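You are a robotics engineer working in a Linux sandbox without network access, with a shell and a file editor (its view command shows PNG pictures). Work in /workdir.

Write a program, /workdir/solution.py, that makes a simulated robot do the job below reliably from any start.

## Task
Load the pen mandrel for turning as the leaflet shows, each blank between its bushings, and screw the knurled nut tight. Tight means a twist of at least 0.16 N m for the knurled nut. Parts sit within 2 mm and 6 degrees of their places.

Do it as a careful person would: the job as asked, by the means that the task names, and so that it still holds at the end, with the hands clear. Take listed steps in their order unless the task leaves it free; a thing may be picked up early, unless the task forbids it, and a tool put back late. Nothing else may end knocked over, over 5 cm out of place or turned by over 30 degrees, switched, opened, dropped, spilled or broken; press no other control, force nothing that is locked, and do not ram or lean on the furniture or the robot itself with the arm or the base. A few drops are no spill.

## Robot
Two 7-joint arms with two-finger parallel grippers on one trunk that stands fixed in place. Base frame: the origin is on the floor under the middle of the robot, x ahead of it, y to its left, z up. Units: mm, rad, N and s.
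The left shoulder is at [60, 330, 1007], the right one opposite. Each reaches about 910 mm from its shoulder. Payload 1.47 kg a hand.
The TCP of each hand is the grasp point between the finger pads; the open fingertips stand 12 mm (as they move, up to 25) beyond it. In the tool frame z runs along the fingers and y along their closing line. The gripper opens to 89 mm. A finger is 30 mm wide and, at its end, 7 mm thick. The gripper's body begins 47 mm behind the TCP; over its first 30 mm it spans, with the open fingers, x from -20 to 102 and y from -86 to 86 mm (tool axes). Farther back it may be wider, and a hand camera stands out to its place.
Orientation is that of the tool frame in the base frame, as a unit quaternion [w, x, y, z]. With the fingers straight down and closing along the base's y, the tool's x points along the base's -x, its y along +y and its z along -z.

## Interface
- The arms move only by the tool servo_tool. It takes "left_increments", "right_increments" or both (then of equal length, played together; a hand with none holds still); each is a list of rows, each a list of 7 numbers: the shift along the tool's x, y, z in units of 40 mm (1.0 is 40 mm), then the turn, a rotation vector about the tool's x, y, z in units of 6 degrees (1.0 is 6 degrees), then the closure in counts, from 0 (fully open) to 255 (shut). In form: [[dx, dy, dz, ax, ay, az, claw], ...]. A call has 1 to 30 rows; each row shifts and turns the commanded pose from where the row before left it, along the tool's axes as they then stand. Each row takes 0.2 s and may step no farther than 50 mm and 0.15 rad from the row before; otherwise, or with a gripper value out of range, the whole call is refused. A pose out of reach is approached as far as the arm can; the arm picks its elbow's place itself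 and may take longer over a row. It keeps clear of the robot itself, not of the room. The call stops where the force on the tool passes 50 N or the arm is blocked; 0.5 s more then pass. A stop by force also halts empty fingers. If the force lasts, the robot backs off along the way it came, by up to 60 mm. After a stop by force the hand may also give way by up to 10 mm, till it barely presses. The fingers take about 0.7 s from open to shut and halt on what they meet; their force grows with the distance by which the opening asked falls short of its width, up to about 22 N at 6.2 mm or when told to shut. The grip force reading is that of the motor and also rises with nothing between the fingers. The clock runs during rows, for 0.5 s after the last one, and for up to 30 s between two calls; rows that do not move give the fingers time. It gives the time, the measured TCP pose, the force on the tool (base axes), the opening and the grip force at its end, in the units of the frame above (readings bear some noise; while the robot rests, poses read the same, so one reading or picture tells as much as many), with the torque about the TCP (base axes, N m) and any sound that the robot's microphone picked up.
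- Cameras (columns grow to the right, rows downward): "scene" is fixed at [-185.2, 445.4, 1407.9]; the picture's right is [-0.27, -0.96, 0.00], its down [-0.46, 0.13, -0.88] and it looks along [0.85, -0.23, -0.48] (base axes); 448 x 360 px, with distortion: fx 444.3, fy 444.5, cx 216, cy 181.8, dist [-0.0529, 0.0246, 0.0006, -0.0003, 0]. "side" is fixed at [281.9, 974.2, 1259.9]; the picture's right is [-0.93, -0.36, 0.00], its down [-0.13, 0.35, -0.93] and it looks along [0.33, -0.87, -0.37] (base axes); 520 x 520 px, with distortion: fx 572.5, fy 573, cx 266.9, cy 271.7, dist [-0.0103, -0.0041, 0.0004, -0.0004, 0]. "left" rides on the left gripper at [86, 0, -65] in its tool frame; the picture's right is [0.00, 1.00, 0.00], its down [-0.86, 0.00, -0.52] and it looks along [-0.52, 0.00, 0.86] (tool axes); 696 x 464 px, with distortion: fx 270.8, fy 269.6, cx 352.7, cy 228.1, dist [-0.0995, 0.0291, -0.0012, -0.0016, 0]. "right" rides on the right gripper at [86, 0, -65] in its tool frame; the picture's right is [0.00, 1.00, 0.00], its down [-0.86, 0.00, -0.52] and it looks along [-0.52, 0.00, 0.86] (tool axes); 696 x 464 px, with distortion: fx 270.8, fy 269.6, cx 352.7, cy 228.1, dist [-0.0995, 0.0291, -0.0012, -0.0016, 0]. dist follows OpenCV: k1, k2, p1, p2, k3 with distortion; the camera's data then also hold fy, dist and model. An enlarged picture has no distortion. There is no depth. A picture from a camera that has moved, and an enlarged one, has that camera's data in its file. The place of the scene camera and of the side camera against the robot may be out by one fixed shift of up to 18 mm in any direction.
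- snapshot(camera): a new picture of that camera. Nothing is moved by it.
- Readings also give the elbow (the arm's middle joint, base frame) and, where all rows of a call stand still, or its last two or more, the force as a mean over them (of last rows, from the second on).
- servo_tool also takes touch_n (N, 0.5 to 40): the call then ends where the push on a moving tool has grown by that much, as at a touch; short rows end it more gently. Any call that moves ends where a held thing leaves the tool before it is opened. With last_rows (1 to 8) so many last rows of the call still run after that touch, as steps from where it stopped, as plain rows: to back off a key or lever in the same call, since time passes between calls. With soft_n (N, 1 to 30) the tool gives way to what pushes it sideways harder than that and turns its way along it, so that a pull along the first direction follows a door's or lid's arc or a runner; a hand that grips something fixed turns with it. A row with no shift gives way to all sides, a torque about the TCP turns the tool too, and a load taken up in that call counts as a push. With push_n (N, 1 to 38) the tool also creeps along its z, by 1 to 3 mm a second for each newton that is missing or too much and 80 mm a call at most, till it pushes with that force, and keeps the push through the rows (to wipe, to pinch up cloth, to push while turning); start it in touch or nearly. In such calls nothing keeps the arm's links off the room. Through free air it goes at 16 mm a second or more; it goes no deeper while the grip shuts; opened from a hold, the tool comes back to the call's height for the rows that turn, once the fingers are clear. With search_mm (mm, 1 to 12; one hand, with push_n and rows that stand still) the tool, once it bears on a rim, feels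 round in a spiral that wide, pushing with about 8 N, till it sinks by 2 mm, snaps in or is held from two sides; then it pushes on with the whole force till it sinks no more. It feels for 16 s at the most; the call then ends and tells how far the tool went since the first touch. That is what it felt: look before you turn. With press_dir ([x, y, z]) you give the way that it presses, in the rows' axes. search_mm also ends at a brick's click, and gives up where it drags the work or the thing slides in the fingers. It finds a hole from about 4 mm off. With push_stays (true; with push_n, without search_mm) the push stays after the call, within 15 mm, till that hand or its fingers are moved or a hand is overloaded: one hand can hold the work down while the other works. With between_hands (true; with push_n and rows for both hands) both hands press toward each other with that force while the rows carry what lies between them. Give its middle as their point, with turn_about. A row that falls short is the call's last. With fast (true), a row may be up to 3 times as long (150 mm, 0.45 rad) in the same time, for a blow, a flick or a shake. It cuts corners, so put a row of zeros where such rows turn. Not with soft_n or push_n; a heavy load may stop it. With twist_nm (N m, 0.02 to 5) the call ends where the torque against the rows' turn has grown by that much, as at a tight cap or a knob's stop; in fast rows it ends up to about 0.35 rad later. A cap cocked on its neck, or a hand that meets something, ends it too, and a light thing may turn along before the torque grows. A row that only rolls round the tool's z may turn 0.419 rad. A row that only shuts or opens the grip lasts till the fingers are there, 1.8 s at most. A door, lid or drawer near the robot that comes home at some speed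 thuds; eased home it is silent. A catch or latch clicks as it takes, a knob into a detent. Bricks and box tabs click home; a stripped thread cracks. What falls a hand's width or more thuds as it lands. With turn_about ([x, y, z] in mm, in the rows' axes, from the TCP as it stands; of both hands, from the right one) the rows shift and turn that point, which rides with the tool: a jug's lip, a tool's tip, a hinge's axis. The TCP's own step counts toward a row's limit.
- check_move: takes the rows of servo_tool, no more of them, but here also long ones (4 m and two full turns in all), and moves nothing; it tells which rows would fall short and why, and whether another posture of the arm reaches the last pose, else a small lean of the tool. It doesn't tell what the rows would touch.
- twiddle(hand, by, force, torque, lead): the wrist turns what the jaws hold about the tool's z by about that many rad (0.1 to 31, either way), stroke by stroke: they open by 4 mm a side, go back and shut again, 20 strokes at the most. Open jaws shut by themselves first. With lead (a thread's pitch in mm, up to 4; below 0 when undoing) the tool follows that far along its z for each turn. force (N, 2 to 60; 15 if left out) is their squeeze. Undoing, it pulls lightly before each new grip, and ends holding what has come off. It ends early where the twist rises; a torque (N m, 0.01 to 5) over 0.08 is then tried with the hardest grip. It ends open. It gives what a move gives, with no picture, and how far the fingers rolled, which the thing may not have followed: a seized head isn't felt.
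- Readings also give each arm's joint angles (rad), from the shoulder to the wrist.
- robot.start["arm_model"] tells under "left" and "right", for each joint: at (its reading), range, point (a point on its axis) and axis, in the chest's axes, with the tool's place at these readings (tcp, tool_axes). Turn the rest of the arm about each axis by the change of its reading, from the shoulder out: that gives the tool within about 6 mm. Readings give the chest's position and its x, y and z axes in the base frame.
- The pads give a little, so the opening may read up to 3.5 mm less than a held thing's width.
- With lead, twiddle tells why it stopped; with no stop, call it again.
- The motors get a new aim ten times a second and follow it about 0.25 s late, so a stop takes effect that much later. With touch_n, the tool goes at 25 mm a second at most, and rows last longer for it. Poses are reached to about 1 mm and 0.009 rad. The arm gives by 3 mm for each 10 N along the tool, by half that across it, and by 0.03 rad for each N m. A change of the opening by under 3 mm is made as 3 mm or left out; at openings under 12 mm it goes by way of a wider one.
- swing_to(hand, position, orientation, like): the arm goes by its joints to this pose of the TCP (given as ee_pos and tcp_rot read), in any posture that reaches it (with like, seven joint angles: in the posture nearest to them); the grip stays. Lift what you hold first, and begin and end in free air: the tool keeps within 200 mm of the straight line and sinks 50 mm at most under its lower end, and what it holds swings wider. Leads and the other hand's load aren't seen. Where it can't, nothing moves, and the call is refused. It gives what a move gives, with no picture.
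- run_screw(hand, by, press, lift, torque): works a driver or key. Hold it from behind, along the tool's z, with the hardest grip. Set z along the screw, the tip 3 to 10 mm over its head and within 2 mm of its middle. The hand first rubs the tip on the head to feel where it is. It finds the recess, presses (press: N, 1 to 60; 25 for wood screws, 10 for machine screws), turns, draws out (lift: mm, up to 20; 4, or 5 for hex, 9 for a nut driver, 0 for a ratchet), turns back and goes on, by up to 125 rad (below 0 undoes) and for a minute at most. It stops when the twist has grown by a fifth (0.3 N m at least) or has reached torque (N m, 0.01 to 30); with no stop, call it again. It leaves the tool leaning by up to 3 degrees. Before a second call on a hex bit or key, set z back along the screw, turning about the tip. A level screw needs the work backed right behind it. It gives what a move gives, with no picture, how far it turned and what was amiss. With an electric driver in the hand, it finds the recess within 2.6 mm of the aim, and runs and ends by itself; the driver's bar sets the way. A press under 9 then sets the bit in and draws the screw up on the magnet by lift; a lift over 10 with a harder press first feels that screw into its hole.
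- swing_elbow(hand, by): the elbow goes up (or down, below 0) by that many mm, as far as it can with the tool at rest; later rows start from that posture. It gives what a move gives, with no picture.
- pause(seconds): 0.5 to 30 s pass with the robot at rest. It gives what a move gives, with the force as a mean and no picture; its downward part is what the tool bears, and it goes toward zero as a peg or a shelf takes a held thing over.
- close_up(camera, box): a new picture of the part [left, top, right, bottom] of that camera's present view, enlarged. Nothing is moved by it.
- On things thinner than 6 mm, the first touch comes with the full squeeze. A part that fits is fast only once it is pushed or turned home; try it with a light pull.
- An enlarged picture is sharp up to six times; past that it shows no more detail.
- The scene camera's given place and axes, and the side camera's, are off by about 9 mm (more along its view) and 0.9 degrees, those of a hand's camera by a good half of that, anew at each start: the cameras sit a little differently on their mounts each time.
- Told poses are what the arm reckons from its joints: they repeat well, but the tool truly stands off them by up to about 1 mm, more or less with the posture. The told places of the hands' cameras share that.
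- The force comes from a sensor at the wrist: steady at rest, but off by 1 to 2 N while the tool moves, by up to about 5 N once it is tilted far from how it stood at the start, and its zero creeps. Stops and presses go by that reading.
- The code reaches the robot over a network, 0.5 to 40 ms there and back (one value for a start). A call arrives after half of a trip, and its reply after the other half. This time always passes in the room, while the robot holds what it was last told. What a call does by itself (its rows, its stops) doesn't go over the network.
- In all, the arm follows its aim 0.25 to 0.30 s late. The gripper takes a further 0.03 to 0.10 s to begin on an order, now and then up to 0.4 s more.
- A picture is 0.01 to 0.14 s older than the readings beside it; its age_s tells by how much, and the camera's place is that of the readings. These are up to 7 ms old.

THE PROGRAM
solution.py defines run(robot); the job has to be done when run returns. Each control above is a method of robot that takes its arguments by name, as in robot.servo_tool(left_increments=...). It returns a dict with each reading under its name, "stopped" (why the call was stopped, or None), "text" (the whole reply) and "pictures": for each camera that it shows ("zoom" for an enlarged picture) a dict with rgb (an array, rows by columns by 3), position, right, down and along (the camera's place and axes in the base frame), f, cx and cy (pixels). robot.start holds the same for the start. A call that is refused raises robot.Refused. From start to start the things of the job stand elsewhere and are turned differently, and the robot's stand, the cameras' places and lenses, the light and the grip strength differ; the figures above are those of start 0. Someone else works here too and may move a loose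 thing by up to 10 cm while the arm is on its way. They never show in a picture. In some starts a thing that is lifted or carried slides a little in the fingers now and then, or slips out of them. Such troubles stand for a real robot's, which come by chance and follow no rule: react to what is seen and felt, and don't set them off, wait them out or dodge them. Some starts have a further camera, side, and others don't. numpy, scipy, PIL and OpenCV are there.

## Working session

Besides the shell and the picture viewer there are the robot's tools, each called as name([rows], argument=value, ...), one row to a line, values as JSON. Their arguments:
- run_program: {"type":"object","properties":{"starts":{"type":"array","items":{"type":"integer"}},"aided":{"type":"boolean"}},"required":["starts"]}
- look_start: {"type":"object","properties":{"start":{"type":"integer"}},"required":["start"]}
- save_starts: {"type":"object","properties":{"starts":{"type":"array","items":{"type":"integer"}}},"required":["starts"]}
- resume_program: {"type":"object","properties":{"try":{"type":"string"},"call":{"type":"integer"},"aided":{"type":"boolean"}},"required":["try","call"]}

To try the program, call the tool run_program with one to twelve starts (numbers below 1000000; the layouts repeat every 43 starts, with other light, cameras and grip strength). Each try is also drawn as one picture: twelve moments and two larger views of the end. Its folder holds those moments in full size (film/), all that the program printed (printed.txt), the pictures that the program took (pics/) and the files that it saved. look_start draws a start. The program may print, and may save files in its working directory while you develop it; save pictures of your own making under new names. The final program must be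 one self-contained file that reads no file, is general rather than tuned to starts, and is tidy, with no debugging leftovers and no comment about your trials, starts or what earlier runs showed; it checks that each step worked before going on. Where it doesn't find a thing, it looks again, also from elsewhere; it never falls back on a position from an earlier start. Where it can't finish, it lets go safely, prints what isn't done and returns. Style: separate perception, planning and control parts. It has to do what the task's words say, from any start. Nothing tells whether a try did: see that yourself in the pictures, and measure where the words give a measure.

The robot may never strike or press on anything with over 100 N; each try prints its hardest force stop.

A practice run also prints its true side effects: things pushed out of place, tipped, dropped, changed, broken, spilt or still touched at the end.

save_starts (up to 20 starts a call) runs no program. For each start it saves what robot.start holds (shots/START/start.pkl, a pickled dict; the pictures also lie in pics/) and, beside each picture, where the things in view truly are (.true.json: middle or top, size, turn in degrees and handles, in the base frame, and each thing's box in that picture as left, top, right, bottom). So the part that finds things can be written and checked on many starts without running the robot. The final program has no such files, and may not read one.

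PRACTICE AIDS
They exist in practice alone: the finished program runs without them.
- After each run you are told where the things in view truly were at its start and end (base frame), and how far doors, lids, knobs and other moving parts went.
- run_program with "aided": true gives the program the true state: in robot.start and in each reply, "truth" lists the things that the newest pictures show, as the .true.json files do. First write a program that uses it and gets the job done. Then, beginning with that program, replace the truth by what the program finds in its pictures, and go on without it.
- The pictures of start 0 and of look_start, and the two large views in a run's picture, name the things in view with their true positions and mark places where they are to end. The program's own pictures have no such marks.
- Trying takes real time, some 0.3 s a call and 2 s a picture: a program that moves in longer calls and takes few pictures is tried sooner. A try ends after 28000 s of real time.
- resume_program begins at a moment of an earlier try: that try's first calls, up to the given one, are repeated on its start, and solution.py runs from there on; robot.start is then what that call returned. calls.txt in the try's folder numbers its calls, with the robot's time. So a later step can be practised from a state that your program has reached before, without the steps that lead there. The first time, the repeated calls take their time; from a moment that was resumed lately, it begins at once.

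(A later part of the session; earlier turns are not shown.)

```bash
cd /workdir && cat src/44_planner* src/50_control* src/60_job*
```

```text
# ======================================================================================
# Planning: taking a part and bringing it somewhere
# ======================================================================================

@dataclass
class Hold:
    """A part between the fingers: its pose in the tool frame, and its width there."""
    kind: Kind
    pose: Pose
    width: float

    def tool_for(self, part_pose):
        return part_pose @ self.pose.inverse()


@dataclass
class Stance:
    """A tool pose at a part, and the way down to it from above."""
    hold: Hold
    tool: Pose
    opening: float
    cost: float
    drop: float = 0.0           # how far the part is still to go when let go here
    overhead: Pose = None
    joints: np.ndarray = None   # those of the overhead pose

    @property
    def part_pose(self):
        return self.tool @ self.hold.pose


@dataclass
class Transfer:
    taking: Stance
    placing: Stance
    threads: bool   # onto the rod, not to a better place on the bench

    @property
    def cost(self):
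        return self.taking.cost + self.placing.cost


class Planner:
    """Finds how to take a part and where to bring it, for one arm and the scene as it is known."""
    THREADING_TILTS = tuple(deg([45, 50, 56, 62, 70, 80, 90]))
    OTHER_TILTS = tuple(deg([-25, -12, 0, 12, 25, 35, 45, 56, 62, 70, 80, 90, 105, 120, 135]))
    PLAYS = (16.0, 11.0, 7.0, 5.0)                 # how much wider than a part the fingers may open to take it
    SLIDES = (0, 3, 6, 10, 15, 20, 30, 45, 60)     # heights over its seat from which a part may be let slide
    DROPS = (0, 1.5, 3, 5)                         # the same over the bench
    STRAINED = 11.0                                # the cost above which a part is first brought to a better place

    def __init__(self, chain, scene):
        self.chain, self.scene, self.failures = chain, scene, []

    def travel_height(self, kind=None):
        return self.scene.tip[2] + (120 if kind and kind.square else 95)

    def posture(self, pose):
        """Joint angles for a pose high over the bench that keep the arm off the room; None if there are none."""
        joints = self.chain.solve(pose)
        return joints if joints is not None and arm_clearance(self.chain, joints, self.scene.solids()) > 5 else None

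    def awkwardness(self, tool):
        return 0.6 * abs(wrap(hand_azimuth(tool) - self.chain.outward(tool.p)))

    def reach(self, stance, solids):
        """Adds the way down to the stance, and its cost; False if the arm cannot follow it."""
        overhead = stance.tool.at_height(self.travel_height(stance.hold.kind))
        path = [self.chain.solve(overhead)]
        for pose in (stance.tool.at_height((overhead.p[2] + stance.tool.p[2]) / 2), stance.tool):
            path.append(None if path[-1] is None else self.chain.solve(pose, path[-1]))
        if path[-1] is None or any(arm_clearance(self.chain, joints, solids) < 5 for joints in path):
            return False
        travel = np.abs(np.diff(path, axis=0)).sum(0)
        if travel.max() > 1.3 or any(hand_clearance(stance.tool.shifted(lift * UP), stance.opening, solids) < 0 for lift in (20, 45, 75, 110)):
            return False
        stance.overhead, stance.joints = overhead, path[0]
        stance.cost += 2.0 * max(0.0, travel[4] - 0.7) + 2.0 * max(0.0, 0.7 - path[-1][3])
        return True

    def cheapest(self, stances, solids):
        """Of the stances, the cheapest that the arm can reach; None if there is none."""
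        best = None
        for stance in sorted(stances, key=lambda stance: stance.cost):
            if best and stance.cost >= best.cost:
                break
            if self.reach(stance, solids) and not (best and best.cost <= stance.cost):
                best = stance
        return best

    # ---- taking

    def takings(self, handle, tilt, solids):
        """Stances in which the hand fits round the handle at that tilt."""
        near = [solid for solid in solids if solid.distance(handle.frame.p) < 45 + handle.width / 2]
        options, stances = grips(handle.width, handle.length, tilt), []
        R = handle.frame.R @ options[0].tool.R
        places, costs = handle.frame.to_world([grip.tool.p for grip in options]), np.array([grip.cost for grip in options])
        for play in self.PLAYS:
            opening = handle.width + play
            fingers = finger_points(opening) @ R.T
            for count in (8, len(options)):
                gaps = [solid.distance(fingers + places[:count, None]).min(1) for solid in near]
                room = np.min(gaps, axis=0)
                fitting = np.where(room > LEAST_CLEARANCE, costs[:count] + 1.5 * np.maximum(0, 2.4 - room), np.inf)
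                if fitting.min() < costs[min(count, len(costs) - 1)] + 0.3:
                    break
            for _ in range(3):
                best = fitting.argmin()
                if np.isinf(fitting[best]):
                    break
                tool = Pose(places[best], R)
                room = hand_clearance(tool.shifted(2.5 * UP), opening, solids)
                if room > LEAST_CLEARANCE:
                    cost = fitting[best] + 0.25 * (16 - play) + 1.2 * max(0, GOOD_CLEARANCE - room) + self.awkwardness(tool) + self.ill_repute(tool)
                    stances.append(Stance(Hold(handle.part.kind, tool.inverse() @ handle.part.pose, handle.width), tool, opening, cost))
                    if room > GOOD_CLEARANCE - 1:
                        return stances
                    break
                fitting[np.linalg.norm(places[:count] - places[best], axis=1) < 6] = np.inf
        return stances

    def ill_repute(self, tool):
        """The cost of being much like a tool pose in which taking a part has failed."""
        return sum(6.0 for other in self.failures
                   if np.linalg.norm(other.p - tool.p) < 30 and np.linalg.norm(rotation_vector(other.R.T @ tool.R)) < deg(25))

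    def best_pair(self, part, part_handles, tilts, placing):
        """The cheapest (taking, placing) stances that share a hold; None if there are none."""
        solids, ways, goals, best = self.scene.solids(without=part), [], {}, (np.inf, None)
        for handle in part_handles:
            for tilt in tilts:
                options = grips(handle.width, handle.length, tilt)
                tool = handle.frame @ options[0].tool
                if tool.R[2, 2] < -0.4 and abs(tool.R[2, 1]) < 0.5 and tool.R[2, 0] > -0.62:
                    ways.append((options[0].cost + self.awkwardness(tool), handle, tilt))
        for bound, handle, tilt in sorted(ways, key=lambda way: way[0]):
            if bound >= best[0]:
                break
            for taking in self.takings(handle, tilt, solids):
                if taking.cost >= best[0]:
                    continue
                key = tuple(np.round(np.r_[taking.hold.pose.p, taking.hold.pose.R[:, 2]], 2))
                if key not in goals:
                    goals[key] = placing(taking.hold, solids)
                goal = goals[key]
                if goal and taking.cost + goal.cost < best[0] and self.reach(taking, solids) and taking.cost + goal.cost < best[0]:
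                    best = (taking.cost + goal.cost, (taking, goal))
        return best[1]

    # ---- placing

    def lowered(self, hold, target, drops, solids):
        """The lowest stance, of those `drops` over the target, in which the hand has room to let go; None if there is none."""
        tool, opening = hold.tool_for(target), hold.width + RELEASE_PLAY
        if tool.R[2, 2] > 0.1 or tool.R[2, 0] < -0.65 or self.awkwardness(tool) > 0.6 * deg(155):
            return None
        for drop in drops:
            lifted = tool.shifted(drop * UP)
            if all(hand_clearance(lifted, gap, solids) > LEAST_CLEARANCE for gap in (opening, hold.width)):
                return Stance(hold, lifted, opening, self.awkwardness(tool), drop)
        return None

    def threading(self, hold, solids, spins=None):
        """The best stance in which to let go of the held part on the rod; None if there is none."""
        kind, seat, stances = hold.kind, self.scene.seat(self.scene.loaded), []
        on_rod = self.scene.tip[2] - (seat.p[2] - kind.length / 2)
        slides = [slide for slide in self.SLIDES if slide <= (3 if kind.square else on_rod - 7)]
        if spins is None:
            spins = deg([0, 90, 180, 270] if kind.square else np.arange(0, 360, 30))
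        for spin in spins:
            stance = self.lowered(hold, seat @ yawed([0, 0, 0], spin), slides, solids)
            if stance and self.awkwardness(stance.tool) < 0.6 * deg(125):
                stance.cost += 0.08 * stance.drop
                stances.append(stance)
        return self.cheapest(stances, solids)

    def roomy_places(self, solids, count=3):
        """Places on the bare bench, well within reach, with the most room round them."""
        places = self.scene.bare
        room = np.min([solid.distance(places + 10 * UP) for solid in solids[1:]], axis=0)
        distance = np.hypot(*(places - self.chain.shoulder)[:, :2].T)
        merit, found = np.minimum(room, 90) - 0.25 * np.abs(distance - 570) - 1000 * (room < 35), []
        while len(found) < count and merit.max() > -500:
            found.append(places[merit.argmax()])
            merit[np.linalg.norm(places - found[-1], axis=1) < 80] = -np.inf
        return found

    def setting_down(self, hold, solids, lean):
        """The best stance in which to leave the held part on the bench at that lean; None if there is none."""
        kind, bench = hold.kind, self.scene.bench
        roll = azimuth_of(hold.pose.R[1]) - np.pi / 2 if abs(hold.pose.R[1, 2]) < 0.7 else azimuth_of(-hold.pose.R[2])
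        for place in self.roomy_places(solids):
            stances = []
            for yaw, half_turn in grid(np.arange(0, 2 * np.pi, deg(30)), [0, np.pi] if lean else [0]):
                target = posed(kind, place, bench, lean, yaw) @ yawed([0, 0, 0], half_turn - roll)
                stance = self.lowered(hold, target, self.DROPS, solids)
                if stance:
                    next_turn = abs(wrap(yaw - self.chain.outward(place))) if lean and not kind.reversible else 0.0
                    stance.cost += 0.8 * stance.drop + 0.8 * next_turn
                    stances.append(stance)
            best = self.cheapest(stances, solids)
            if best or not stances:
                return best
        return None

    def transfer(self, part):
        """Onto the rod if that can be done in one go, else a step toward it; None if the part cannot be taken."""
        def plan(part_handles, tilts, lean=None):
            placing = self.threading if lean is None else lambda hold, solids: self.setting_down(hold, solids, lean)
            pair = self.best_pair(part, part_handles, tilts, placing)
            return pair and Transfer(*pair, threads=lean is None)

        direct = plan(handles(part), (0.0,) if part.kind is NUT else self.THREADING_TILTS)
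        if direct and direct.cost < self.STRAINED:
            return direct
        for detour in (lambda: plan(handles(part), self.OTHER_TILTS, 0.0),
                       lambda: plan(handles(part) + end_handles(part), self.OTHER_TILTS, np.pi / 2)):
            transfer = detour()
            if transfer and not (direct and direct.cost < transfer.cost + 4):
                return transfer
        return direct


# ======================================================================================
# Control
# ======================================================================================

class Trouble(Exception):
    """A step did not work out."""


def quaternion_matrix(q):
    w, vector = q[0], np.array(q[1:], float)
    size = np.linalg.norm(vector)
    return rotation(vector / max(size, 1e-9) * 2 * np.arctan2(size, w))


def matrix_quaternion(R):
    vector = rotation_vector(R)
    angle = np.linalg.norm(vector)
    return [float(np.cos(angle / 2)), *(vector / max(angle, 1e-9) * np.sin(angle / 2)).tolist()]


class Arm:
    """One arm with its gripper and camera."""
    ROW_SHIFT, ROW_TURN = 40.0, deg(6)     # the units of servo_tool's rows

    def __init__(self, robot, side):
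        self.robot, self.side = robot, side
        self.chain = Chain(robot.start["arm_model"][side], robot.start["chest position"], robot.start["chest axes"])
        self.lens = {key: value for key, value in robot.start["pictures"][side].items() if key != "rgb"}
        self.size = np.array(np.shape(robot.start["pictures"][side]["rgb"])[1::-1])
        self.mount = np.zeros(6)
        self.claw = 0
        self.read(robot.start)
        self.aim = self.pose

    def read(self, reply):
        def value(name):
            return np.array(reply[f"{self.side}_{name}"], float)
        self.reply = reply
        self.pose = Pose(value("ee_pos"), quaternion_matrix(value("tcp_rot")))
        self.joints, self.opening = value("joint angles"), float(value("opening"))
        self.force = value("mean force" if f"{self.side}_mean force" in reply else "ft_force")
        self.torque = value("torque")

    def call(self, control, **arguments):
        """A control other than servo_tool that may move this arm."""
        self.read(getattr(self.robot, control)(hand=self.side, **arguments))
        self.aim = self.pose
        return self.reply

    # ---- motion

    def rows(self, waypoints, step, turn):
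        rows, last = [], self.aim
        for pose in waypoints:
            shift, spin = pose.p - last.p, rotation_vector(last.R.T @ pose.R)
            count = int(max(1, np.ceil(np.linalg.norm(shift) / step), np.ceil(np.linalg.norm(spin) / turn)))
            for k in range(count):
                axes = last.R @ rotation(spin * k / count)
                rows.append([*(axes.T @ shift / count / self.ROW_SHIFT).tolist(), *(spin / count / self.ROW_TURN).tolist(), self.claw])
            last = pose
        return rows

    def play(self, rows, **options):
        """Runs the rows; True if none was stopped or fell short."""
        for first in range(0, len(rows), 30):
            self.read(self.robot.servo_tool(**{f"{self.side}_increments": rows[first:first + 30]}, **options))
            if self.reply["stopped"] or any("out of reach" in key for key in self.reply):
                return False
        return True

    def move(self, *waypoints, step=40.0, turn=0.13, **options):
        """Straight through the waypoints; True if the last was reached without a stop."""
        still = [] if options else [[0.0] * 6 + [self.claw]]
        arrived = self.play(self.rows(waypoints, step, turn) + still, **options)
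        self.aim = waypoints[-1] if arrived else self.pose
        return arrived

    def swing(self, pose, joints):
        """By the joints to a pose in free air; True if the arm got there."""
        try:
            self.call("swing_to", position=pose.p.tolist(), orientation=matrix_quaternion(pose.R), like=joints.tolist())
        except self.robot.Refused:
            return False
        return not self.reply["stopped"] and np.linalg.norm(self.pose.p - pose.p) < 10

    def travel(self, pose, joints=None):
        """To a pose high in free air, if need be by way of a relaxed posture; True if the arm got there."""
        joints = self.chain.solve(pose) if joints is None else joints
        if joints is None:
            return False
        if self.swing(pose, joints):
            return True
        for anchor in ((self.pose.p + pose.p) / 2, pose.p, self.chain.shoulder + EX):
            way = self.chain.outward(anchor)
            via = Pose(self.chain.shoulder + 480 * heading(way) + 130 * UP, facing(way, deg(15)))
            relaxed = self.chain.solve(via)
            if relaxed is not None and self.swing(via, relaxed) and self.swing(pose, joints):
                return True
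        return False

    def park(self):
        """Out of the way, in front of its own shoulder."""
        return self.travel(Pose(self.chain.shoulder + [250, 0, 165], facing(0, 0)))

    def settle(self, target, tolerance=0.35):
        """To the target in free air, correcting sideways misses."""
        for _ in range(4):
            if not self.move(target.shifted(3 * UP), target):
                return False
            miss = self.pose.p - target.p
            if np.hypot(miss[0], miss[1]) < tolerance:
                break
            self.aim = Pose(self.pose.p, self.pose.R if np.linalg.norm(miss) > 1.5 else self.aim.R)
        return True

    def can_follow(self, waypoints):
        reply = self.robot.check_move(**{f"{self.side}_increments": self.rows(waypoints, 1000.0, 1.0)})
        return "fall short" not in reply["text"]

    def set_opening(self, opening):
        self.claw = int(np.clip(round(255 * (1 - opening / FULL_OPENING)), 0, 255))
        self.play([[0.0] * 6 + [self.claw]] * 2)

    # ---- pictures

    def blinds(self):
        return [Box(self.pose @ box.pose, box.half + 1.5) for box in finger_boxes(self.opening)]

    def enlarge(self, middle, zoom):
        half = self.size / zoom / 2
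        middle = np.clip(middle, half, self.size - half)
        reply = self.robot.close_up(camera=self.side, box=[*(middle - half).tolist(), *(middle + half).tolist()])
        return Picture(reply["pictures"]["zoom"], self.mount, self.blinds())

    def close_up(self, point, zoom):
        """An enlarged picture about a point, as near to its middle as the camera's view allows."""
        camera = self.pose @ CAMERA_IN_TOOL
        view = dict(self.lens, rgb=np.zeros((1, 1, 3)), position=camera.p, **dict(zip(("right", "down", "along"), camera.R.T)))
        return self.enlarge(Picture(view, self.mount).project(point), zoom)

    def mosaic(self):
        """Four enlarged pictures that together show what lies ahead of the fingers."""
        return [self.enlarge(self.size * share, 2.5) for share in grid([0.31, 0.69], [0.2, 0.56])]


# ======================================================================================
# The job
# ======================================================================================

class Job:
    # (azimuth, tilt, slant) in degrees of the views that fix the mandrel and the camera's mounting
    MANDREL_VIEWS = ((0, 20, -5), (60, 40, 5), (0, 50, 8), (-60, 40, 5), (-60, 0, -10), (60, 0, -10))
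    STATIONS = ((190, -40), (0, -40), (-190, -40))      # of the survey, in the mandrel's frame

    def __init__(self, robot):
        self.robot = robot
        self.arms = {side: Arm(robot, side) for side in ("left", "right")}
        self.arm = self.scene = self.planner = None

    # ---- getting to know the bench

    def set_out(self):
        pictures = [Picture(shot) for shot in self.robot.start["pictures"].values()]
        for guess in spot_mandrel(pictures, (650, 0), 450, 750):
            self.arm, idle = sorted(self.arms.values(), key=lambda arm: flat_distance(arm.chain.shoulder, guess.p))
            if not idle.park():
                self.arm.park()
                idle.park()
            mandrel = self.measure_mandrel(guess)
            if mandrel:
                self.scene = Scene(mandrel)
                self.planner = Planner(self.arm.chain, self.scene)
                return
        raise Trouble("the mandrel was not found")

    def measure_mandrel(self, guess):
        """Its pose, with y pointing away from the robot; None if it is not there."""
        arm, outward, sightings = self.arm, self.arm.chain.outward(guess.p), []
        for azimuth, tilt, slant in deg(self.MANDREL_VIEWS):
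            if arm.travel(viewpoint(guess.p, 400, outward + azimuth, tilt, slant)):
                picture = arm.close_up(guess.p + 50 * UP, 3)
                pose = fit_mandrel(picture, guess, 16 if sightings else 26)
                if pose:
                    sightings.append((picture, pose))
                    guess = yawed(pose.p, pose.yaw)
        if len(sightings) < 4:
            return None
        mandrel, arm.mount, _ = calibrate(sightings)
        return yawed(mandrel.p, mandrel.yaw + np.pi * (mandrel.R[:, 1] @ heading(outward) < 0))

    def views_from(self, stations):
        """Mosaics of the bench from above those places."""
        arm, mandrel, views = self.arm, self.scene.mandrel, []
        for u, v in stations:
            spot, rear = mandrel.to_world([u, v, 0]), azimuth_of(mandrel.R[:, 1])
            aside = wrap(arm.chain.outward(spot) - rear)
            for share, slant in ((0, 0), (0.5, 0), (1, 0), (1, 0.2)):
                if arm.travel(viewpoint(spot, 395, rear + share * aside, deg(24), slant)):
                    views.append(arm.mosaic())
                    break
        return views
```

```bash
cd /workdir && cat src/30_pictures* src/32_mandrel*
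```

```text
# ======================================================================================
# Perception: pictures, and fitting models to their edges
# ======================================================================================

class Picture:
    """A picture with its camera. `mount` corrects the told camera pose; `blinds` are boxes in the way."""

    def __init__(self, shot, mount=np.zeros(6), blinds=()):
        self.shot, self.blinds = shot, blinds
        self.rgb = np.asarray(shot["rgb"])
        told = Pose(shot["position"], np.stack([shot["right"], shot["down"], shot["along"]], 1))
        self.camera = told.nudged(mount, told.R)
        self.eye = self.camera.p

    def remounted(self, mount):
        return Picture(self.shot, mount, self.blinds)

    def project(self, points):
        local = self.camera.to_local(points)
        depth = np.maximum(local[..., 2], 1e-3)
        x, y = local[..., 0] / depth, local[..., 1] / depth
        if "dist" in self.shot:
            k1, k2, p1, p2, k3 = self.shot["dist"]
            rr = np.minimum(x * x + y * y, 9.0)
            gain = 1 + rr * (k1 + rr * (k2 + rr * k3))
            x, y = (x * gain + 2 * p1 * x * y + p2 * (rr + 2 * x * x),
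                    y * gain + 2 * p2 * x * y + p1 * (rr + 2 * y * y))
        f = self.shot["f"]
        return np.stack([self.shot["cx"] + f * x, self.shot["cy"] + self.shot.get("fy", f) * y], -1)

    def scale(self, point):
        """Pixels to the millimetre at that point."""
        return self.shot["f"] / max(self.camera.to_local(point)[2], 1.0)

    def frames(self, points, border=3):
        local, pixel = self.camera.to_local(points), self.project(points)
        size = np.array(self.rgb.shape[1::-1])
        ahead = local[..., 2] > 0.5 * np.linalg.norm(local, axis=-1)
        return ahead & ((pixel > border) & (pixel < size - 1 - border)).all(-1)

    def shows(self, points, border=3):
        seen = self.frames(points, border)
        for box in self.blinds:
            seen[seen] = ~box.hides(points[seen], self.eye)
        return seen

    @staticmethod
    def sample(image, pixels):
        flat = pixels.reshape(-1, 2).astype(np.float32)
        padded = np.pad(flat, ((0, -len(flat) % 1024), (0, 0))).reshape(-1, 1024, 2)
        values = cv2.remap(image, padded, None, cv2.INTER_LINEAR, borderMode=cv2.BORDER_REPLICATE)
        return values.reshape(-1, *image.shape[2:])[:len(flat)].reshape(*pixels.shape[:-1], *image.shape[2:])

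    @cached_property
    def smooth(self):
        return cv2.GaussianBlur(self.rgb.astype(np.float32), (0, 0), 0.9)

    def colours(self, points):
        return self.sample(self.smooth, self.project(points))

    def tones(self, points):
        """Lightness, warmth and yellowness at the points."""
        red, green, blue = np.moveaxis(np.log(self.colours(points) + 8), -1, 0)
        return np.stack([(red + green + blue) / 3, (red - blue) / 2, 2 * green - red - blue], -1)

    @cached_property
    def slopes(self):
        """The colour gradient's tensor (xx, xy, yy), on a scale that lifts dark edges."""
        tone = 100 * np.log(self.smooth + 25)
        grey = tone.mean(2, keepdims=True)
        tone = grey + 1.5 * (tone - grey)
        gx, gy = (cv2.Sobel(tone, cv2.CV_32F, dx, 1 - dx, scale=0.125) for dx in (1, 0))
        return np.stack([(gx * gx).mean(2), (gx * gy).mean(2), (gy * gy).mean(2)], -1)

    @cached_property
    def ridges(self):
        """The pixels on the crests of edges, and a weight for each."""
        xx, xy, yy = np.moveaxis(self.slopes, -1, 0)
        strength, angle = np.sqrt(xx + yy), 0.5 * np.arctan2(2 * xy, xx - yy)
        pixels = np.argwhere(strength > 2.0)[:, ::-1]
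        here, across = (image[pixels[:, 1], pixels[:, 0]] for image in (strength, angle))
        across = np.stack([np.cos(across), np.sin(across)], 1)
        crest = (here >= self.sample(strength, pixels + across)) & (here >= self.sample(strength, pixels - across))
        return pixels[crest].astype(float), np.minimum(here[crest] - 2.0, 6.0)

    def edge_strength(self, pixels, normals):
        """How much more the colour changes across an edge with these normals than along it."""
        xx, xy, yy = np.moveaxis(self.sample(self.slopes, pixels), -1, 0)
        nx, ny = normals[..., 0], normals[..., 1]
        across = np.maximum(xx * nx * nx + 2 * xy * nx * ny + yy * ny * ny, 0)
        return np.maximum(np.sqrt(across) - 1.5 * np.sqrt(np.maximum(xx + yy - across, 0)), 0)

    def outline(self, model, pose, step):
        """The model's visible edge points, in its own frame, and their normals in the picture."""
        local, tangents = model.edges(pose.to_local(self.eye), step)
        points = pose.to_world(local)
        along = self.project(points + 0.2 * tangents @ pose.R.T) - self.project(points)
        size = np.linalg.norm(along, axis=1)
        keep = self.shows(points) & (size > 0.06 * self.scale(pose.p))
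        along = along[keep] / size[keep, None]
        return local[keep], np.stack([-along[:, 1], along[:, 0]], 1)


def evidence(strength):
    return strength / (strength + 1.5)


def edge_scores(model, pose, pictures, shifts=np.zeros((1, 3)), step=1.5):
    """For each shift of the pose, the share (0..1) of the model's edges that the pictures bear out."""
    total, count = np.zeros(len(shifts)), 0
    for picture in pictures:
        local, normals = picture.outline(model, pose, step)
        if len(local):
            pixels = picture.project(pose.to_world(local) + shifts[:, None])
            total += evidence(picture.edge_strength(pixels, normals)).sum(1)
            count += len(local)
    return total / max(count, 20)


def search(model, poses, pictures, shifts, step=1.5):
    """The best of the poses, each tried at all shifts, and its score."""
    best = (-1.0, None)
    for pose in poses:
        scores = edge_scores(model, pose, pictures, shifts, step)
        if scores.max() > best[0]:
            best = (scores.max(), pose.shifted(shifts[scores.argmax()]))
    return best[1], best[0]


def nearest_edges(picture, pixels, normals, reach):
    """Offsets along the normals to the best edge within `reach` pixels, and how sure each is."""
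    offsets = np.linspace(-reach, reach, 2 * int(np.ceil(1.5 * reach)) + 1)
    strength = picture.edge_strength(pixels[:, None] + offsets[:, None] * normals[:, None], normals[:, None])
    before, here, after = strength[:, :-2], strength[:, 1:-1], strength[:, 2:]
    merit = np.where((here >= before) & (here > after), evidence(here), 0) * np.exp(-0.7 * (offsets[1:-1] / reach) ** 2)
    rows, best = np.arange(len(pixels)), merit.argmax(1)
    a, b, c = before[rows, best], here[rows, best], after[rows, best]
    fine = np.clip(0.5 * (a - c) / np.minimum(a - 2 * b + c, -1e-6), -0.5, 0.5)
    return offsets[best + 1] + fine * (offsets[1] - offsets[0]), merit[rows, best]


def refine(model, start, pictures, freedom, axes=np.eye(3), reaches=(1.5, 1.0, 0.6, 0.4), step=0.7):
    """Pull the model onto the pictures' edges. `freedom` gives the likely size of its three
    shifts and three turns in `axes`; `reaches` are the distances (mm) searched round by round."""
    freedom = np.maximum(np.asarray(freedom, float), 1e-6)
    change, probe = np.zeros(6), np.array([0.05] * 3 + [5e-4] * 3)
    for reach in reaches:
        pose, slopes, gaps, weights = start.nudged(change, axes), [], [], []
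        probed = [start.nudged(change + d, axes) for d in np.diag(probe)]
        for picture in pictures:
            local, normals = picture.outline(model, pose, step)
            if len(local) < 5:
                continue
            scale, pixels = picture.scale(pose.p), picture.project(pose.to_world(local))
            offsets, sureness = nearest_edges(picture, pixels, normals, max(2.0, reach * scale))
            moves = np.stack([picture.project(other.to_world(local)) - pixels for other in probed], -1)
            slopes.append((moves * normals[..., None]).sum(1) / probe / scale)
            gaps.append(offsets / scale)
            weights.append(sureness ** 2 / (0.15 ** 2 + (1.0 / scale) ** 2))
        if not gaps:
            break
        slopes, gaps, weights = np.concatenate(slopes) * freedom, np.concatenate(gaps), np.concatenate(weights)
        update = np.zeros(6)
        for softness in (1.0, 0.5, 0.3, 0.3, 0.3):
            w = weights / (1 + ((gaps - slopes @ update) / (softness * reach)) ** 2) ** 2
            update = np.linalg.solve(slopes.T @ (w[:, None] * slopes) + np.eye(6), slopes.T @ (w * gaps) - change / freedom)
        change = change + update * freedom
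    return start.nudged(change, axes)


def warmth(rgb):
    """Positive for wood and brass, near zero for grey, negative for the blue bench."""
    return (rgb[..., 0] - rgb[..., 2]) / (rgb[..., 0] + rgb[..., 2] + 16)


class Plan:
    """A raster on a level plane: rows run along the frame's x, columns along its y."""

    def __init__(self, frame, half_x, half_y, step):
        xs, ys = span(half_x, step), span(half_y, step)
        self.frame, self.step = frame, step
        self.local = grid(xs, ys, [0]).reshape(len(xs), len(ys), 3)
        self.points = frame.to_world(self.local)

    def view(self, picture, lift=0.0):
        """The picture's colours on the raster, and where it has any."""
        points = self.points + lift * UP
        return picture.colours(points), picture.frames(points)


def convolved(image, kernel):
    return cv2.filter2D(image.astype(np.float32), -1, (kernel / kernel.sum()).astype(np.float32), borderType=cv2.BORDER_CONSTANT)


def kernel_axes(half, step, yaw):
    """Coordinates of a kernel's cells along and across a direction."""
    x, y = np.meshgrid(span(half, step), span(half, step), indexing="ij")
    return x * np.cos(yaw) + y * np.sin(yaw), y * np.cos(yaw) - x * np.sin(yaw)


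# ======================================================================================
# Perception: the mandrel, and the hand camera's true mounting
# ======================================================================================

def spot_mandrel(pictures, centre, half_x, half_y, step=4.0):
    """Rough poses of the mandrel's base, best first: an orange rectangle on blue with a dark middle."""
    plan = Plan(Pose([centre[0], centre[1], BENCH_HEIGHT + Mandrel.BASE_THICKNESS]), half_x, half_y, step)
    yaws, (a, b) = deg(np.arange(0, 180, 7.5)), Mandrel.BASE
    votes = np.zeros((len(yaws), *plan.points.shape[:2]), np.float32)
    for picture in pictures:
        rgb, seen = plan.view(picture)
        orange = np.clip((warmth(rgb) - 0.1) / 0.2, 0, 1) * seen
        blue = np.clip(0.3 - warmth(rgb) / 0.12, 0, 1) * seen
        for vote, yaw in zip(votes, yaws):
            u, v = np.abs(kernel_axes(100, step, yaw))
            wood = convolved(orange, (u < a - 2) & (v < b - 2) & (np.hypot(u, v) > 22))
            middle = convolved(orange, np.hypot(u, v) < 12)
            around = convolved(blue - orange, (u < a + 20) & (v < b + 20) & ((u > a + 2) | (v > b + 2)))
            vote += ndimage.gaussian_filter(wood ** 2 * np.clip(wood - middle + 0.2, 0, 0.7) * np.clip(around + 0.2, 0, 1), 4 / step)
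    best, found = votes.max(0), []
    while best.max() > 0.04 and len(found) < 3:
        cell = np.unravel_index(best.argmax(), best.shape)
        found.append(yawed(plan.points[cell], yaws[votes[(slice(None), *cell)].argmax()]))
        best[np.linalg.norm(plan.points - plan.points[cell], axis=-1) < 90] = 0
    return found


def fit_mandrel(picture, guess, slack):
    """The mandrel's pose as this one picture shows it, searched within `slack` mm of the guess; None if absent."""
    turns = span(deg(slack / 2), deg(1.5))
    shifts = grid(span(slack, 1.2), span(slack, 1.2), span(slack, 8.0)) @ [EX, EY, unit(picture.eye - guess.p)]
    pose, _ = search(Mandrel, [guess.nudged(np.r_[0, 0, 0, 0, 0, turn]) for turn in turns], [picture], shifts, step=4.0)
    pose = refine(Mandrel, pose, [picture], [3, 3, 8, 0.003, 0.003, 0.02], reaches=(2.0, 1.5, 1.0, 0.7))
    tip, score = find_tip(picture, pose, 5.0)
    if score < 0.3:
        return None
    pose = refine(Mandrel, aimed_at(pose, tip, picture.eye), [picture], [2, 2, 2, 0.01, 0.01, 0.02], reaches=(0.8, 0.5, 0.4))
    return pose if edge_scores(Mandrel, pose, [picture])[0] > 0.5 else None


def aimed_at(mandrel, tip, eye):
    """The mandrel tilted about its foot until its tip lies at the given one, as seen from the eye."""
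    axis = mandrel.R[:, 2]
    return Pose(mandrel.p, rotation(np.cross(axis, unit(tip - mandrel.p))) @ mandrel.R)


def find_tip(picture, mandrel, slack):
    """Where the rod's end shows, taken at its known height, and how well."""
    guess = Pose(mandrel.to_world(Mandrel.LANDMARKS[-1]))
    pose, _ = search(RodTip, [guess], [picture], grid(span(slack, 0.15), span(slack, 0.15), [0]))
    pose = refine(RodTip, pose, [picture], [0.5, 0.5, 0, 0, 0, 0], reaches=(0.3, 0.2))
    return pose.p, edge_scores(RodTip, pose, [picture])[0]


def fit_fingers(picture, fingers, tool):
    """The tool's pose as the picture shows it, and how well."""
    axes = picture.camera.R
    pose, _ = search(fingers, [tool], [picture], grid(span(6, 0.3), span(6, 0.3), span(8, 1.0)) @ axes.T)
    pose = refine(fingers, pose, [picture], [2, 2, 2, 0.002, 0.002, 0.005], axes, reaches=(0.8, 0.5, 0.3))
    return pose, edge_scores(fingers, pose, [picture])[0]


def calibrate(sightings, anchors=()):
    """The one upright mandrel and the camera mount that explain all sightings, (picture, mandrel
    pose in it), and all anchors, (picture, known points, where they show in it)."""
    first = sightings[0][1]

    def misfit(picture, mount, points, seen):
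        return (picture.remounted(mount).project(points) - picture.project(seen)).ravel() / picture.scale(seen.mean(0))

    def residuals(x):
        points = yawed(x[:3], x[3]).to_world(Mandrel.LANDMARKS)
        return np.concatenate([misfit(picture, x[4:], points, pose.to_world(Mandrel.LANDMARKS)) / 0.3 for picture, pose in sightings]
                              + [misfit(picture, x[4:], known, seen) / 0.12 for picture, known, seen in anchors]
                              + [x[4:7] / [6, 6, 20], x[7:] / 0.012])

    x = least_squares(residuals, np.r_[first.p, first.yaw, np.zeros(6)], loss="soft_l1", x_scale=[1, 1, 1, .01] + [1] * 3 + [.005] * 3).x
    return yawed(x[:3], x[3]), x[4:]
```

```bash
cd /workdir && cat src/34_bench* src/36_parts*
```

```text
# ======================================================================================
# Perception: the fixtures on the bench
# ======================================================================================

class Survey:
    """Views of the bench from several stations; each view is a mosaic of pictures."""

    def __init__(self, views, scene):
        self.views, self.scene = views, scene
        self.plan = Plan(scene.mandrel.at_height(scene.bench), 580, 280, 2.0)
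        self.layer = lru_cache(maxsize=None)(self.layer)
        for picture in sum(views, []):
            picture.blinds = [*picture.blinds, *scene.rod_blinds()]
        near = np.abs(self.plan.local[..., :2] / [280, 140]).max(-1) < 1
        tones = np.vstack([tone[seen & near] for tone, seen in self.layer(0)])
        self.bench_tone = np.median(tones[tones[:, 1] < np.median(tones[:, 1])], axis=0)

    def layer(self, lift):
        """For each view, its tones on the plan raised by `lift`, and where it has any."""
        points, layers = self.plan.points + lift * UP, []
        for view in self.views:
            tones, seen = np.zeros(points.shape, np.float32), np.zeros(points.shape[:2], bool)
            for picture in view:
                here = picture.shows(points)
                if here.any():
                    tones[here] = picture.tones(points[here])
                    seen |= here
            layers.append((tones, seen))
        return layers

    def cover(self, shade, lift):
        """The share of the views that show the shade at each place of the raised plan, and where any view reaches."""
        total = sum(shade.match(tones - self.bench_tone) * seen for tones, seen in self.layer(lift))
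        count = sum(seen.astype(np.float32) for _, seen in self.layer(lift))
        return total / np.maximum(count, 1), count > 0

    def bare_places(self):
        """Places with nothing but bench for some way round."""
        bare = ndimage.distance_transform_edt(self.cover(BLUE, 0)[0] > 0.3) * self.plan.step > 40
        return self.plan.points[::8, ::8][bare[::8, ::8]]

    def pictures_of(self, place):
        """From each view, the picture that has the place nearest to its middle."""
        point = place + 20 * UP

        def off_middle(picture):
            return np.abs(picture.project(point) / picture.rgb.shape[1::-1] - 0.5).max()
        best = [min(view, key=off_middle) for view in self.views]
        return [picture for picture in best if picture.frames(point, 8)]

    def best_match(self, image, yaws, template, reach):
        """The pose on the plan at which template(u, v) -> (inside, outside) best fits the image, and how well."""
        plan, best = self.plan, (-np.inf, None)
        coarse = cv2.blur(image.astype(np.float32), (2, 2))[::2, ::2]
        for yaw in yaws:
            inside, outside = template(*kernel_axes(reach, 2 * plan.step, yaw))
            merit = convolved(coarse, inside) - convolved(coarse, outside)
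            if merit.max() > best[0]:
                cell = np.unravel_index(merit.argmax(), merit.shape)
                best = (merit.max(), yawed(plan.points[::2, ::2][cell], plan.frame.yaw + yaw))
        return best[1], best[0]


def find_slab(survey, slab, taken):
    """The fixture of that kind outside of the boxes taken by others; None if it is not to be seen."""
    def template(u, v):
        over = np.maximum(np.abs(u) - slab.half[0], np.abs(v) - slab.half[1])
        return over < -2, (over > 2) & (over < 16)

    wood, seen = survey.cover(slab.shade, slab.height)
    wood = np.where(seen, wood, 0.4)
    for box in taken:
        wood = wood * (box.distance(survey.plan.points + 8 * UP) > 3)
    guess, merit = survey.best_match(wood, deg(np.arange(0, 180, 5)), template, np.hypot(*slab.half) + 20)
    if merit < 0.25:
        return None
    guess = guess.shifted(slab.height * UP)
    pictures = [picture for view in survey.views for picture in view if picture.frames(guess.p, -150)]
    turned = [guess.nudged(np.r_[0, 0, 0, 0, 0, turn]) for turn in span(deg(7.5), deg(1.5))]
    slack = span(slab.half[0] / 4, 1.5)
    pose, _ = search(slab, turned, pictures, grid(slack, slack, [0]), step=3.0)
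    return Fixture(slab, refine(slab, pose, pictures, [2, 2, 0, 0, 0, 0.03], reaches=(2.5, 1.5)))


def find_leaflet(survey):
    """By the line where the paper meets the bench."""
    def template(u, v):
        over = np.abs(u) - Leaflet.HALF_WIDTH
        return (over < 0) & (v > 2) & (v < 22), (over < 30) & (v > -22) & (v < np.where(over < 0, -2, 8))

    paper, _ = survey.cover(PAPER, 0)
    pose, merit = survey.best_match(paper * (survey.plan.local[..., 1] > -30), span(deg(44), deg(2)), template, Leaflet.HALF_WIDTH + 40)
    return Fixture(Leaflet, pose) if merit > 0.25 else None


def find_wall(survey):
    """A wall is assumed to stand wherever the bench ends on the right."""
    blue, _ = survey.cover(BLUE, 0)
    local = survey.plan.local
    share = blue[:, np.abs(local[0, :, 1]) < 140].mean(1)
    return Fixture(Wall, survey.plan.frame @ Pose([local[share > 0.25, 0, 0].max(), 0, 0]))


def find_fixtures(survey):
    fixtures, taken = [find_leaflet(survey), find_wall(survey)], [survey.scene.base()]
    for slab in (KIT_TRAY, BUSHING_BOARD, BLANK_STAND):
        fixtures.append(find_slab(survey, slab, taken))
        taken += fixtures[-1].solids()[:1] if fixtures[-1] else []
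    return [fixture for fixture in fixtures if fixture]


# ======================================================================================
# Perception: the loose parts
# ======================================================================================

def posed(kind, place, floor, lean, yaw):
    """A part resting on a floor at that place, with its axis `lean` off the vertical toward `yaw`."""
    R = rotation(yaw * UP) @ rotation(lean * EY)
    return Pose([place[0], place[1], floor + kind.half_height(R[2, 2])], R)


def postures(kind, leans, step):
    """(lean, yaw) of the distinct ways in which a part may rest at those leans (degrees)."""
    found = []
    for lean in leans:
        if lean > 90 and kind.reversible:
            continue
        if lean % 180 == 0:
            yaws = np.arange(0, 90, step / 2) if kind.square else [0]
        else:
            yaws = np.arange(0, 180 if lean == 90 and kind.reversible else 360, step)
        found += [(deg(lean), deg(yaw)) for yaw in yaws]
    return found


def colour_score(kind, pose, pictures, bench_tone):
    """The share of the part's visible surface that has its shade."""
    matches = []
    for picture in pictures:
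        points = pose.to_world(kind.skin(pose.to_local(picture.eye)))
        points = points[picture.shows(points)]
        if len(points):
            matches.append(kind.shade.match(picture.tones(points) - bench_tone))
    return float(np.concatenate(matches).mean()) if matches else 0.0


def outline_score(kind, pose, pictures):
    """From 0 to 1: the share of the model's edges that lie right on edges in the pictures, times
    the share of the pictures' edges on and about the part that the model accounts for."""
    hits, explained = [], []
    for picture in pictures:
        scale = picture.scale(pose.p)
        local, normals = picture.outline(kind, pose, min(0.5, 1 / scale))
        if len(local) < 20:
            continue
        pixels, play = picture.project(pose.to_world(local)), 0.7 + 0.3 * scale
        offsets, sureness = nearest_edges(picture, pixels, normals, 3 * play)
        hits.append(sureness * np.exp(-0.5 * (offsets / play) ** 2))
        ridges, weights = picture.ridges
        hull = cv2.convexHull(pixels.astype(np.float32))[:, 0]
        near = ((ridges > hull.min(0) - 2.5 * scale) & (ridges < hull.max(0) + 2.5 * scale)).all(1)
        gaps = KDTree(pixels).query(ridges[near])[0]
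        about = (gaps < 2.5 * scale) | np.array([cv2.pointPolygonTest(hull, ridge, False) > 0 for ridge in ridges[near].tolist()], bool)
        explained.append(np.stack([weights[near] * np.exp(-0.5 * (gaps / (play + 0.4)) ** 2), weights[near]], 1)[about])
    if not hits:
        return 0.0
    part, whole = np.concatenate(explained).sum(0)
    return float(np.concatenate(hits).mean() * part / max(whole, 1e-6))


def blobs(image, radius, distance):
    """How much a disc outshines the discs at that distance on both sides of it, whichever way; lines give nothing."""
    disc = convolved(image, np.hypot(*kernel_axes(radius, 1, 0)) <= radius)
    beside = [ndimage.shift(disc, distance * heading(way)[:2], order=0) for way in deg(np.arange(0, 360, 22.5))]
    return disc - np.minimum(beside[:8], beside[8:]).max(0)


@dataclass
class Sighting:
    part: Part
    score: float


class PartFinder:
    """Finds parts in a survey: colour says where to try, and edges say what is there and how it lies."""
    SURE, LIKELY = 0.36, 0.16
    # leans in degrees, how much a sighting of them counts, and at how many places they are tried
    POSTURES = (((0,), 1.0, 6), ((90,), 0.95, 6), ((180,), 0.85, 6), ((20, 40, 60, 75, 105, 120, 140, 160), 0.8, 2))

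    def __init__(self, survey):
        self.survey, self.scene = survey, survey.scene

    def places(self, kind, taken, count):
        """Where the kind's shade stands out from its surroundings, best first."""
        survey, plan = self.survey, self.survey.plan
        lifts = (11, 28, 45) if kind.square else (11, 28)
        merit = np.max([blobs(survey.cover(kind.shade, lift)[0], kind.radius / plan.step, (kind.length / 2 + kind.radius + 6) / plan.step)
                        for lift in lifts], axis=0)
        merit *= self.on_bench
        for solid in taken:
            merit *= solid.distance(np.dstack([plan.points[..., :2], np.full(merit.shape, solid.pose.p[2])])) > 3
        places = []
        while len(places) < count and merit.max() > 0.03:
            places.append(plan.points[np.unravel_index(merit.argmax(), merit.shape)])
            merit[np.linalg.norm(plan.points - places[-1], axis=-1) < kind.radius + kind.length / 4] = 0
        return places

    @cached_property
    def on_bench(self):
        """Where on the plan a loose part can be."""
        plan = self.survey.plan
        blue = ndimage.binary_opening(self.survey.cover(BLUE, 0)[0] > 0.5, iterations=4)
        pieces, _ = ndimage.label(blue)
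        cells = np.argwhere(pieces == np.bincount(pieces[blue]).argmax())[:, ::-1].astype(np.int32)
        area = cv2.fillConvexPoly(np.zeros(blue.shape, np.uint8), cv2.convexHull(cells), 1) > 0
        area = ndimage.binary_dilation(area, np.ones((25, 1))) & (np.hypot(plan.local[..., 0], plan.local[..., 1]) > Mandrel.FLANGE[0])
        for fixture in self.scene.fixtures:
            if fixture.model in (Leaflet, Wall):
                for solid in fixture.solids():
                    area &= solid.distance(plan.points) > (16 if fixture.model is Wall else 0)
            if fixture.model is Leaflet:
                u, v, _ = np.moveaxis(fixture.pose.to_local(plan.points), -1, 0)
                area &= (v < 0) | (np.abs(u) > Leaflet.HALF_WIDTH + 0.8 * v)
        return area

    def appraise(self, kind, pose, pictures):
        colour = colour_score(kind, pose, pictures, self.survey.bench_tone)
        return outline_score(kind, pose, pictures) * min(1.0, 0.3 + colour / 0.5)

    def fit(self, kind, place, leans, pictures):
        """The best sighting of the kind near the place, among those leans."""
        fineness = 1.0 if max((picture.scale(place) for picture in pictures), default=0) < 2.5 else 0.65
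        slack = span(kind.length / 4 + 3, fineness * (1.4 if kind.square else 1.0))
        step, shifts, trials = 3.5 if kind.square else 2.0, grid(slack, slack, [0]), []
        for floor in self.scene.floors(place, kind.length / 2 + 5):
            for lean, yaw in postures(kind, leans, 15 if kind.square else 22.5):
                trials.append(search(kind, [posed(kind, place, floor, lean, yaw)], pictures, shifts, step))
        sightings = [Sighting(None, 0.0)]
        for guess, _ in sorted(trials, key=lambda trial: -trial[1])[:4]:
            pose = settled(kind, guess, pictures, fineness * np.array([1.8, 1.2, 0.9]))
            if is_level(guess) or not is_level(pose, deg(9)):
                sightings.append(Sighting(Part(kind, pose), self.appraise(kind, pose, pictures)))
        return max(sightings, key=lambda sighting: sighting.score)

    def identify(self, kind, places, pictures_of, taken, enough):
        """The best sighting at any of the places; the usual ways to rest are tried first."""
        best = Sighting(None, 0.0)
        for leans, weight, count in self.POSTURES:
            for place in places[:count]:
                sighting = self.fit(kind, place, leans, pictures_of(place))
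                if sighting.score * weight > best.score and all(solid.distance(sighting.part.pose.p) > 2 for solid in taken):
                    best = Sighting(sighting.part, sighting.score * weight)
                if best.score > enough:
                    return best
        return best

    def find_all(self, kinds):
        """A sighting for each of the kinds that can be made out; the showiest are looked for first."""
        found = []
        for kind in sorted(kinds, key=(LONG_BLANK, NUT, BRASS_BUSHING, SHORT_BLANK, SPACER, BLACK_BUSHING, STEEL_BUSHING).index):
            taken = [other.part.solid() for other in found]
            sighting = self.identify(kind, self.places(kind, taken, 6), self.survey.pictures_of, taken, self.SURE)
            if sighting.score > self.LIKELY:
                found.append(sighting)
        return found


def is_level(pose, tolerance=0.01):
    """Whether the part stands or lies flat."""
    return abs(wrap(np.arccos(np.clip(pose.R[2, 2], -1, 1)), np.pi / 2)) < tolerance


def settled(kind, pose, pictures, reaches):
    """The pose refined on the pictures, in the ways that a part resting like this is free."""
    rise = abs(pose.R[2, 2])
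    if rise > 0.999:
        return refine(kind, pose, pictures, [2, 2, 0.7, 0, 0, 0.1 * kind.square], reaches=reaches, step=1.0)
    axes = rotation(azimuth_of(pose.R[:, 2]) * UP)
    freedom = [2, 2, 0.7, 0, 0, 0.15] if rise < 0.001 else [2, 2, 3, 0.1 * kind.square, 0.15, 0.15]
    return refine(kind, pose, pictures, freedom, axes, reaches, step=1.0)
```

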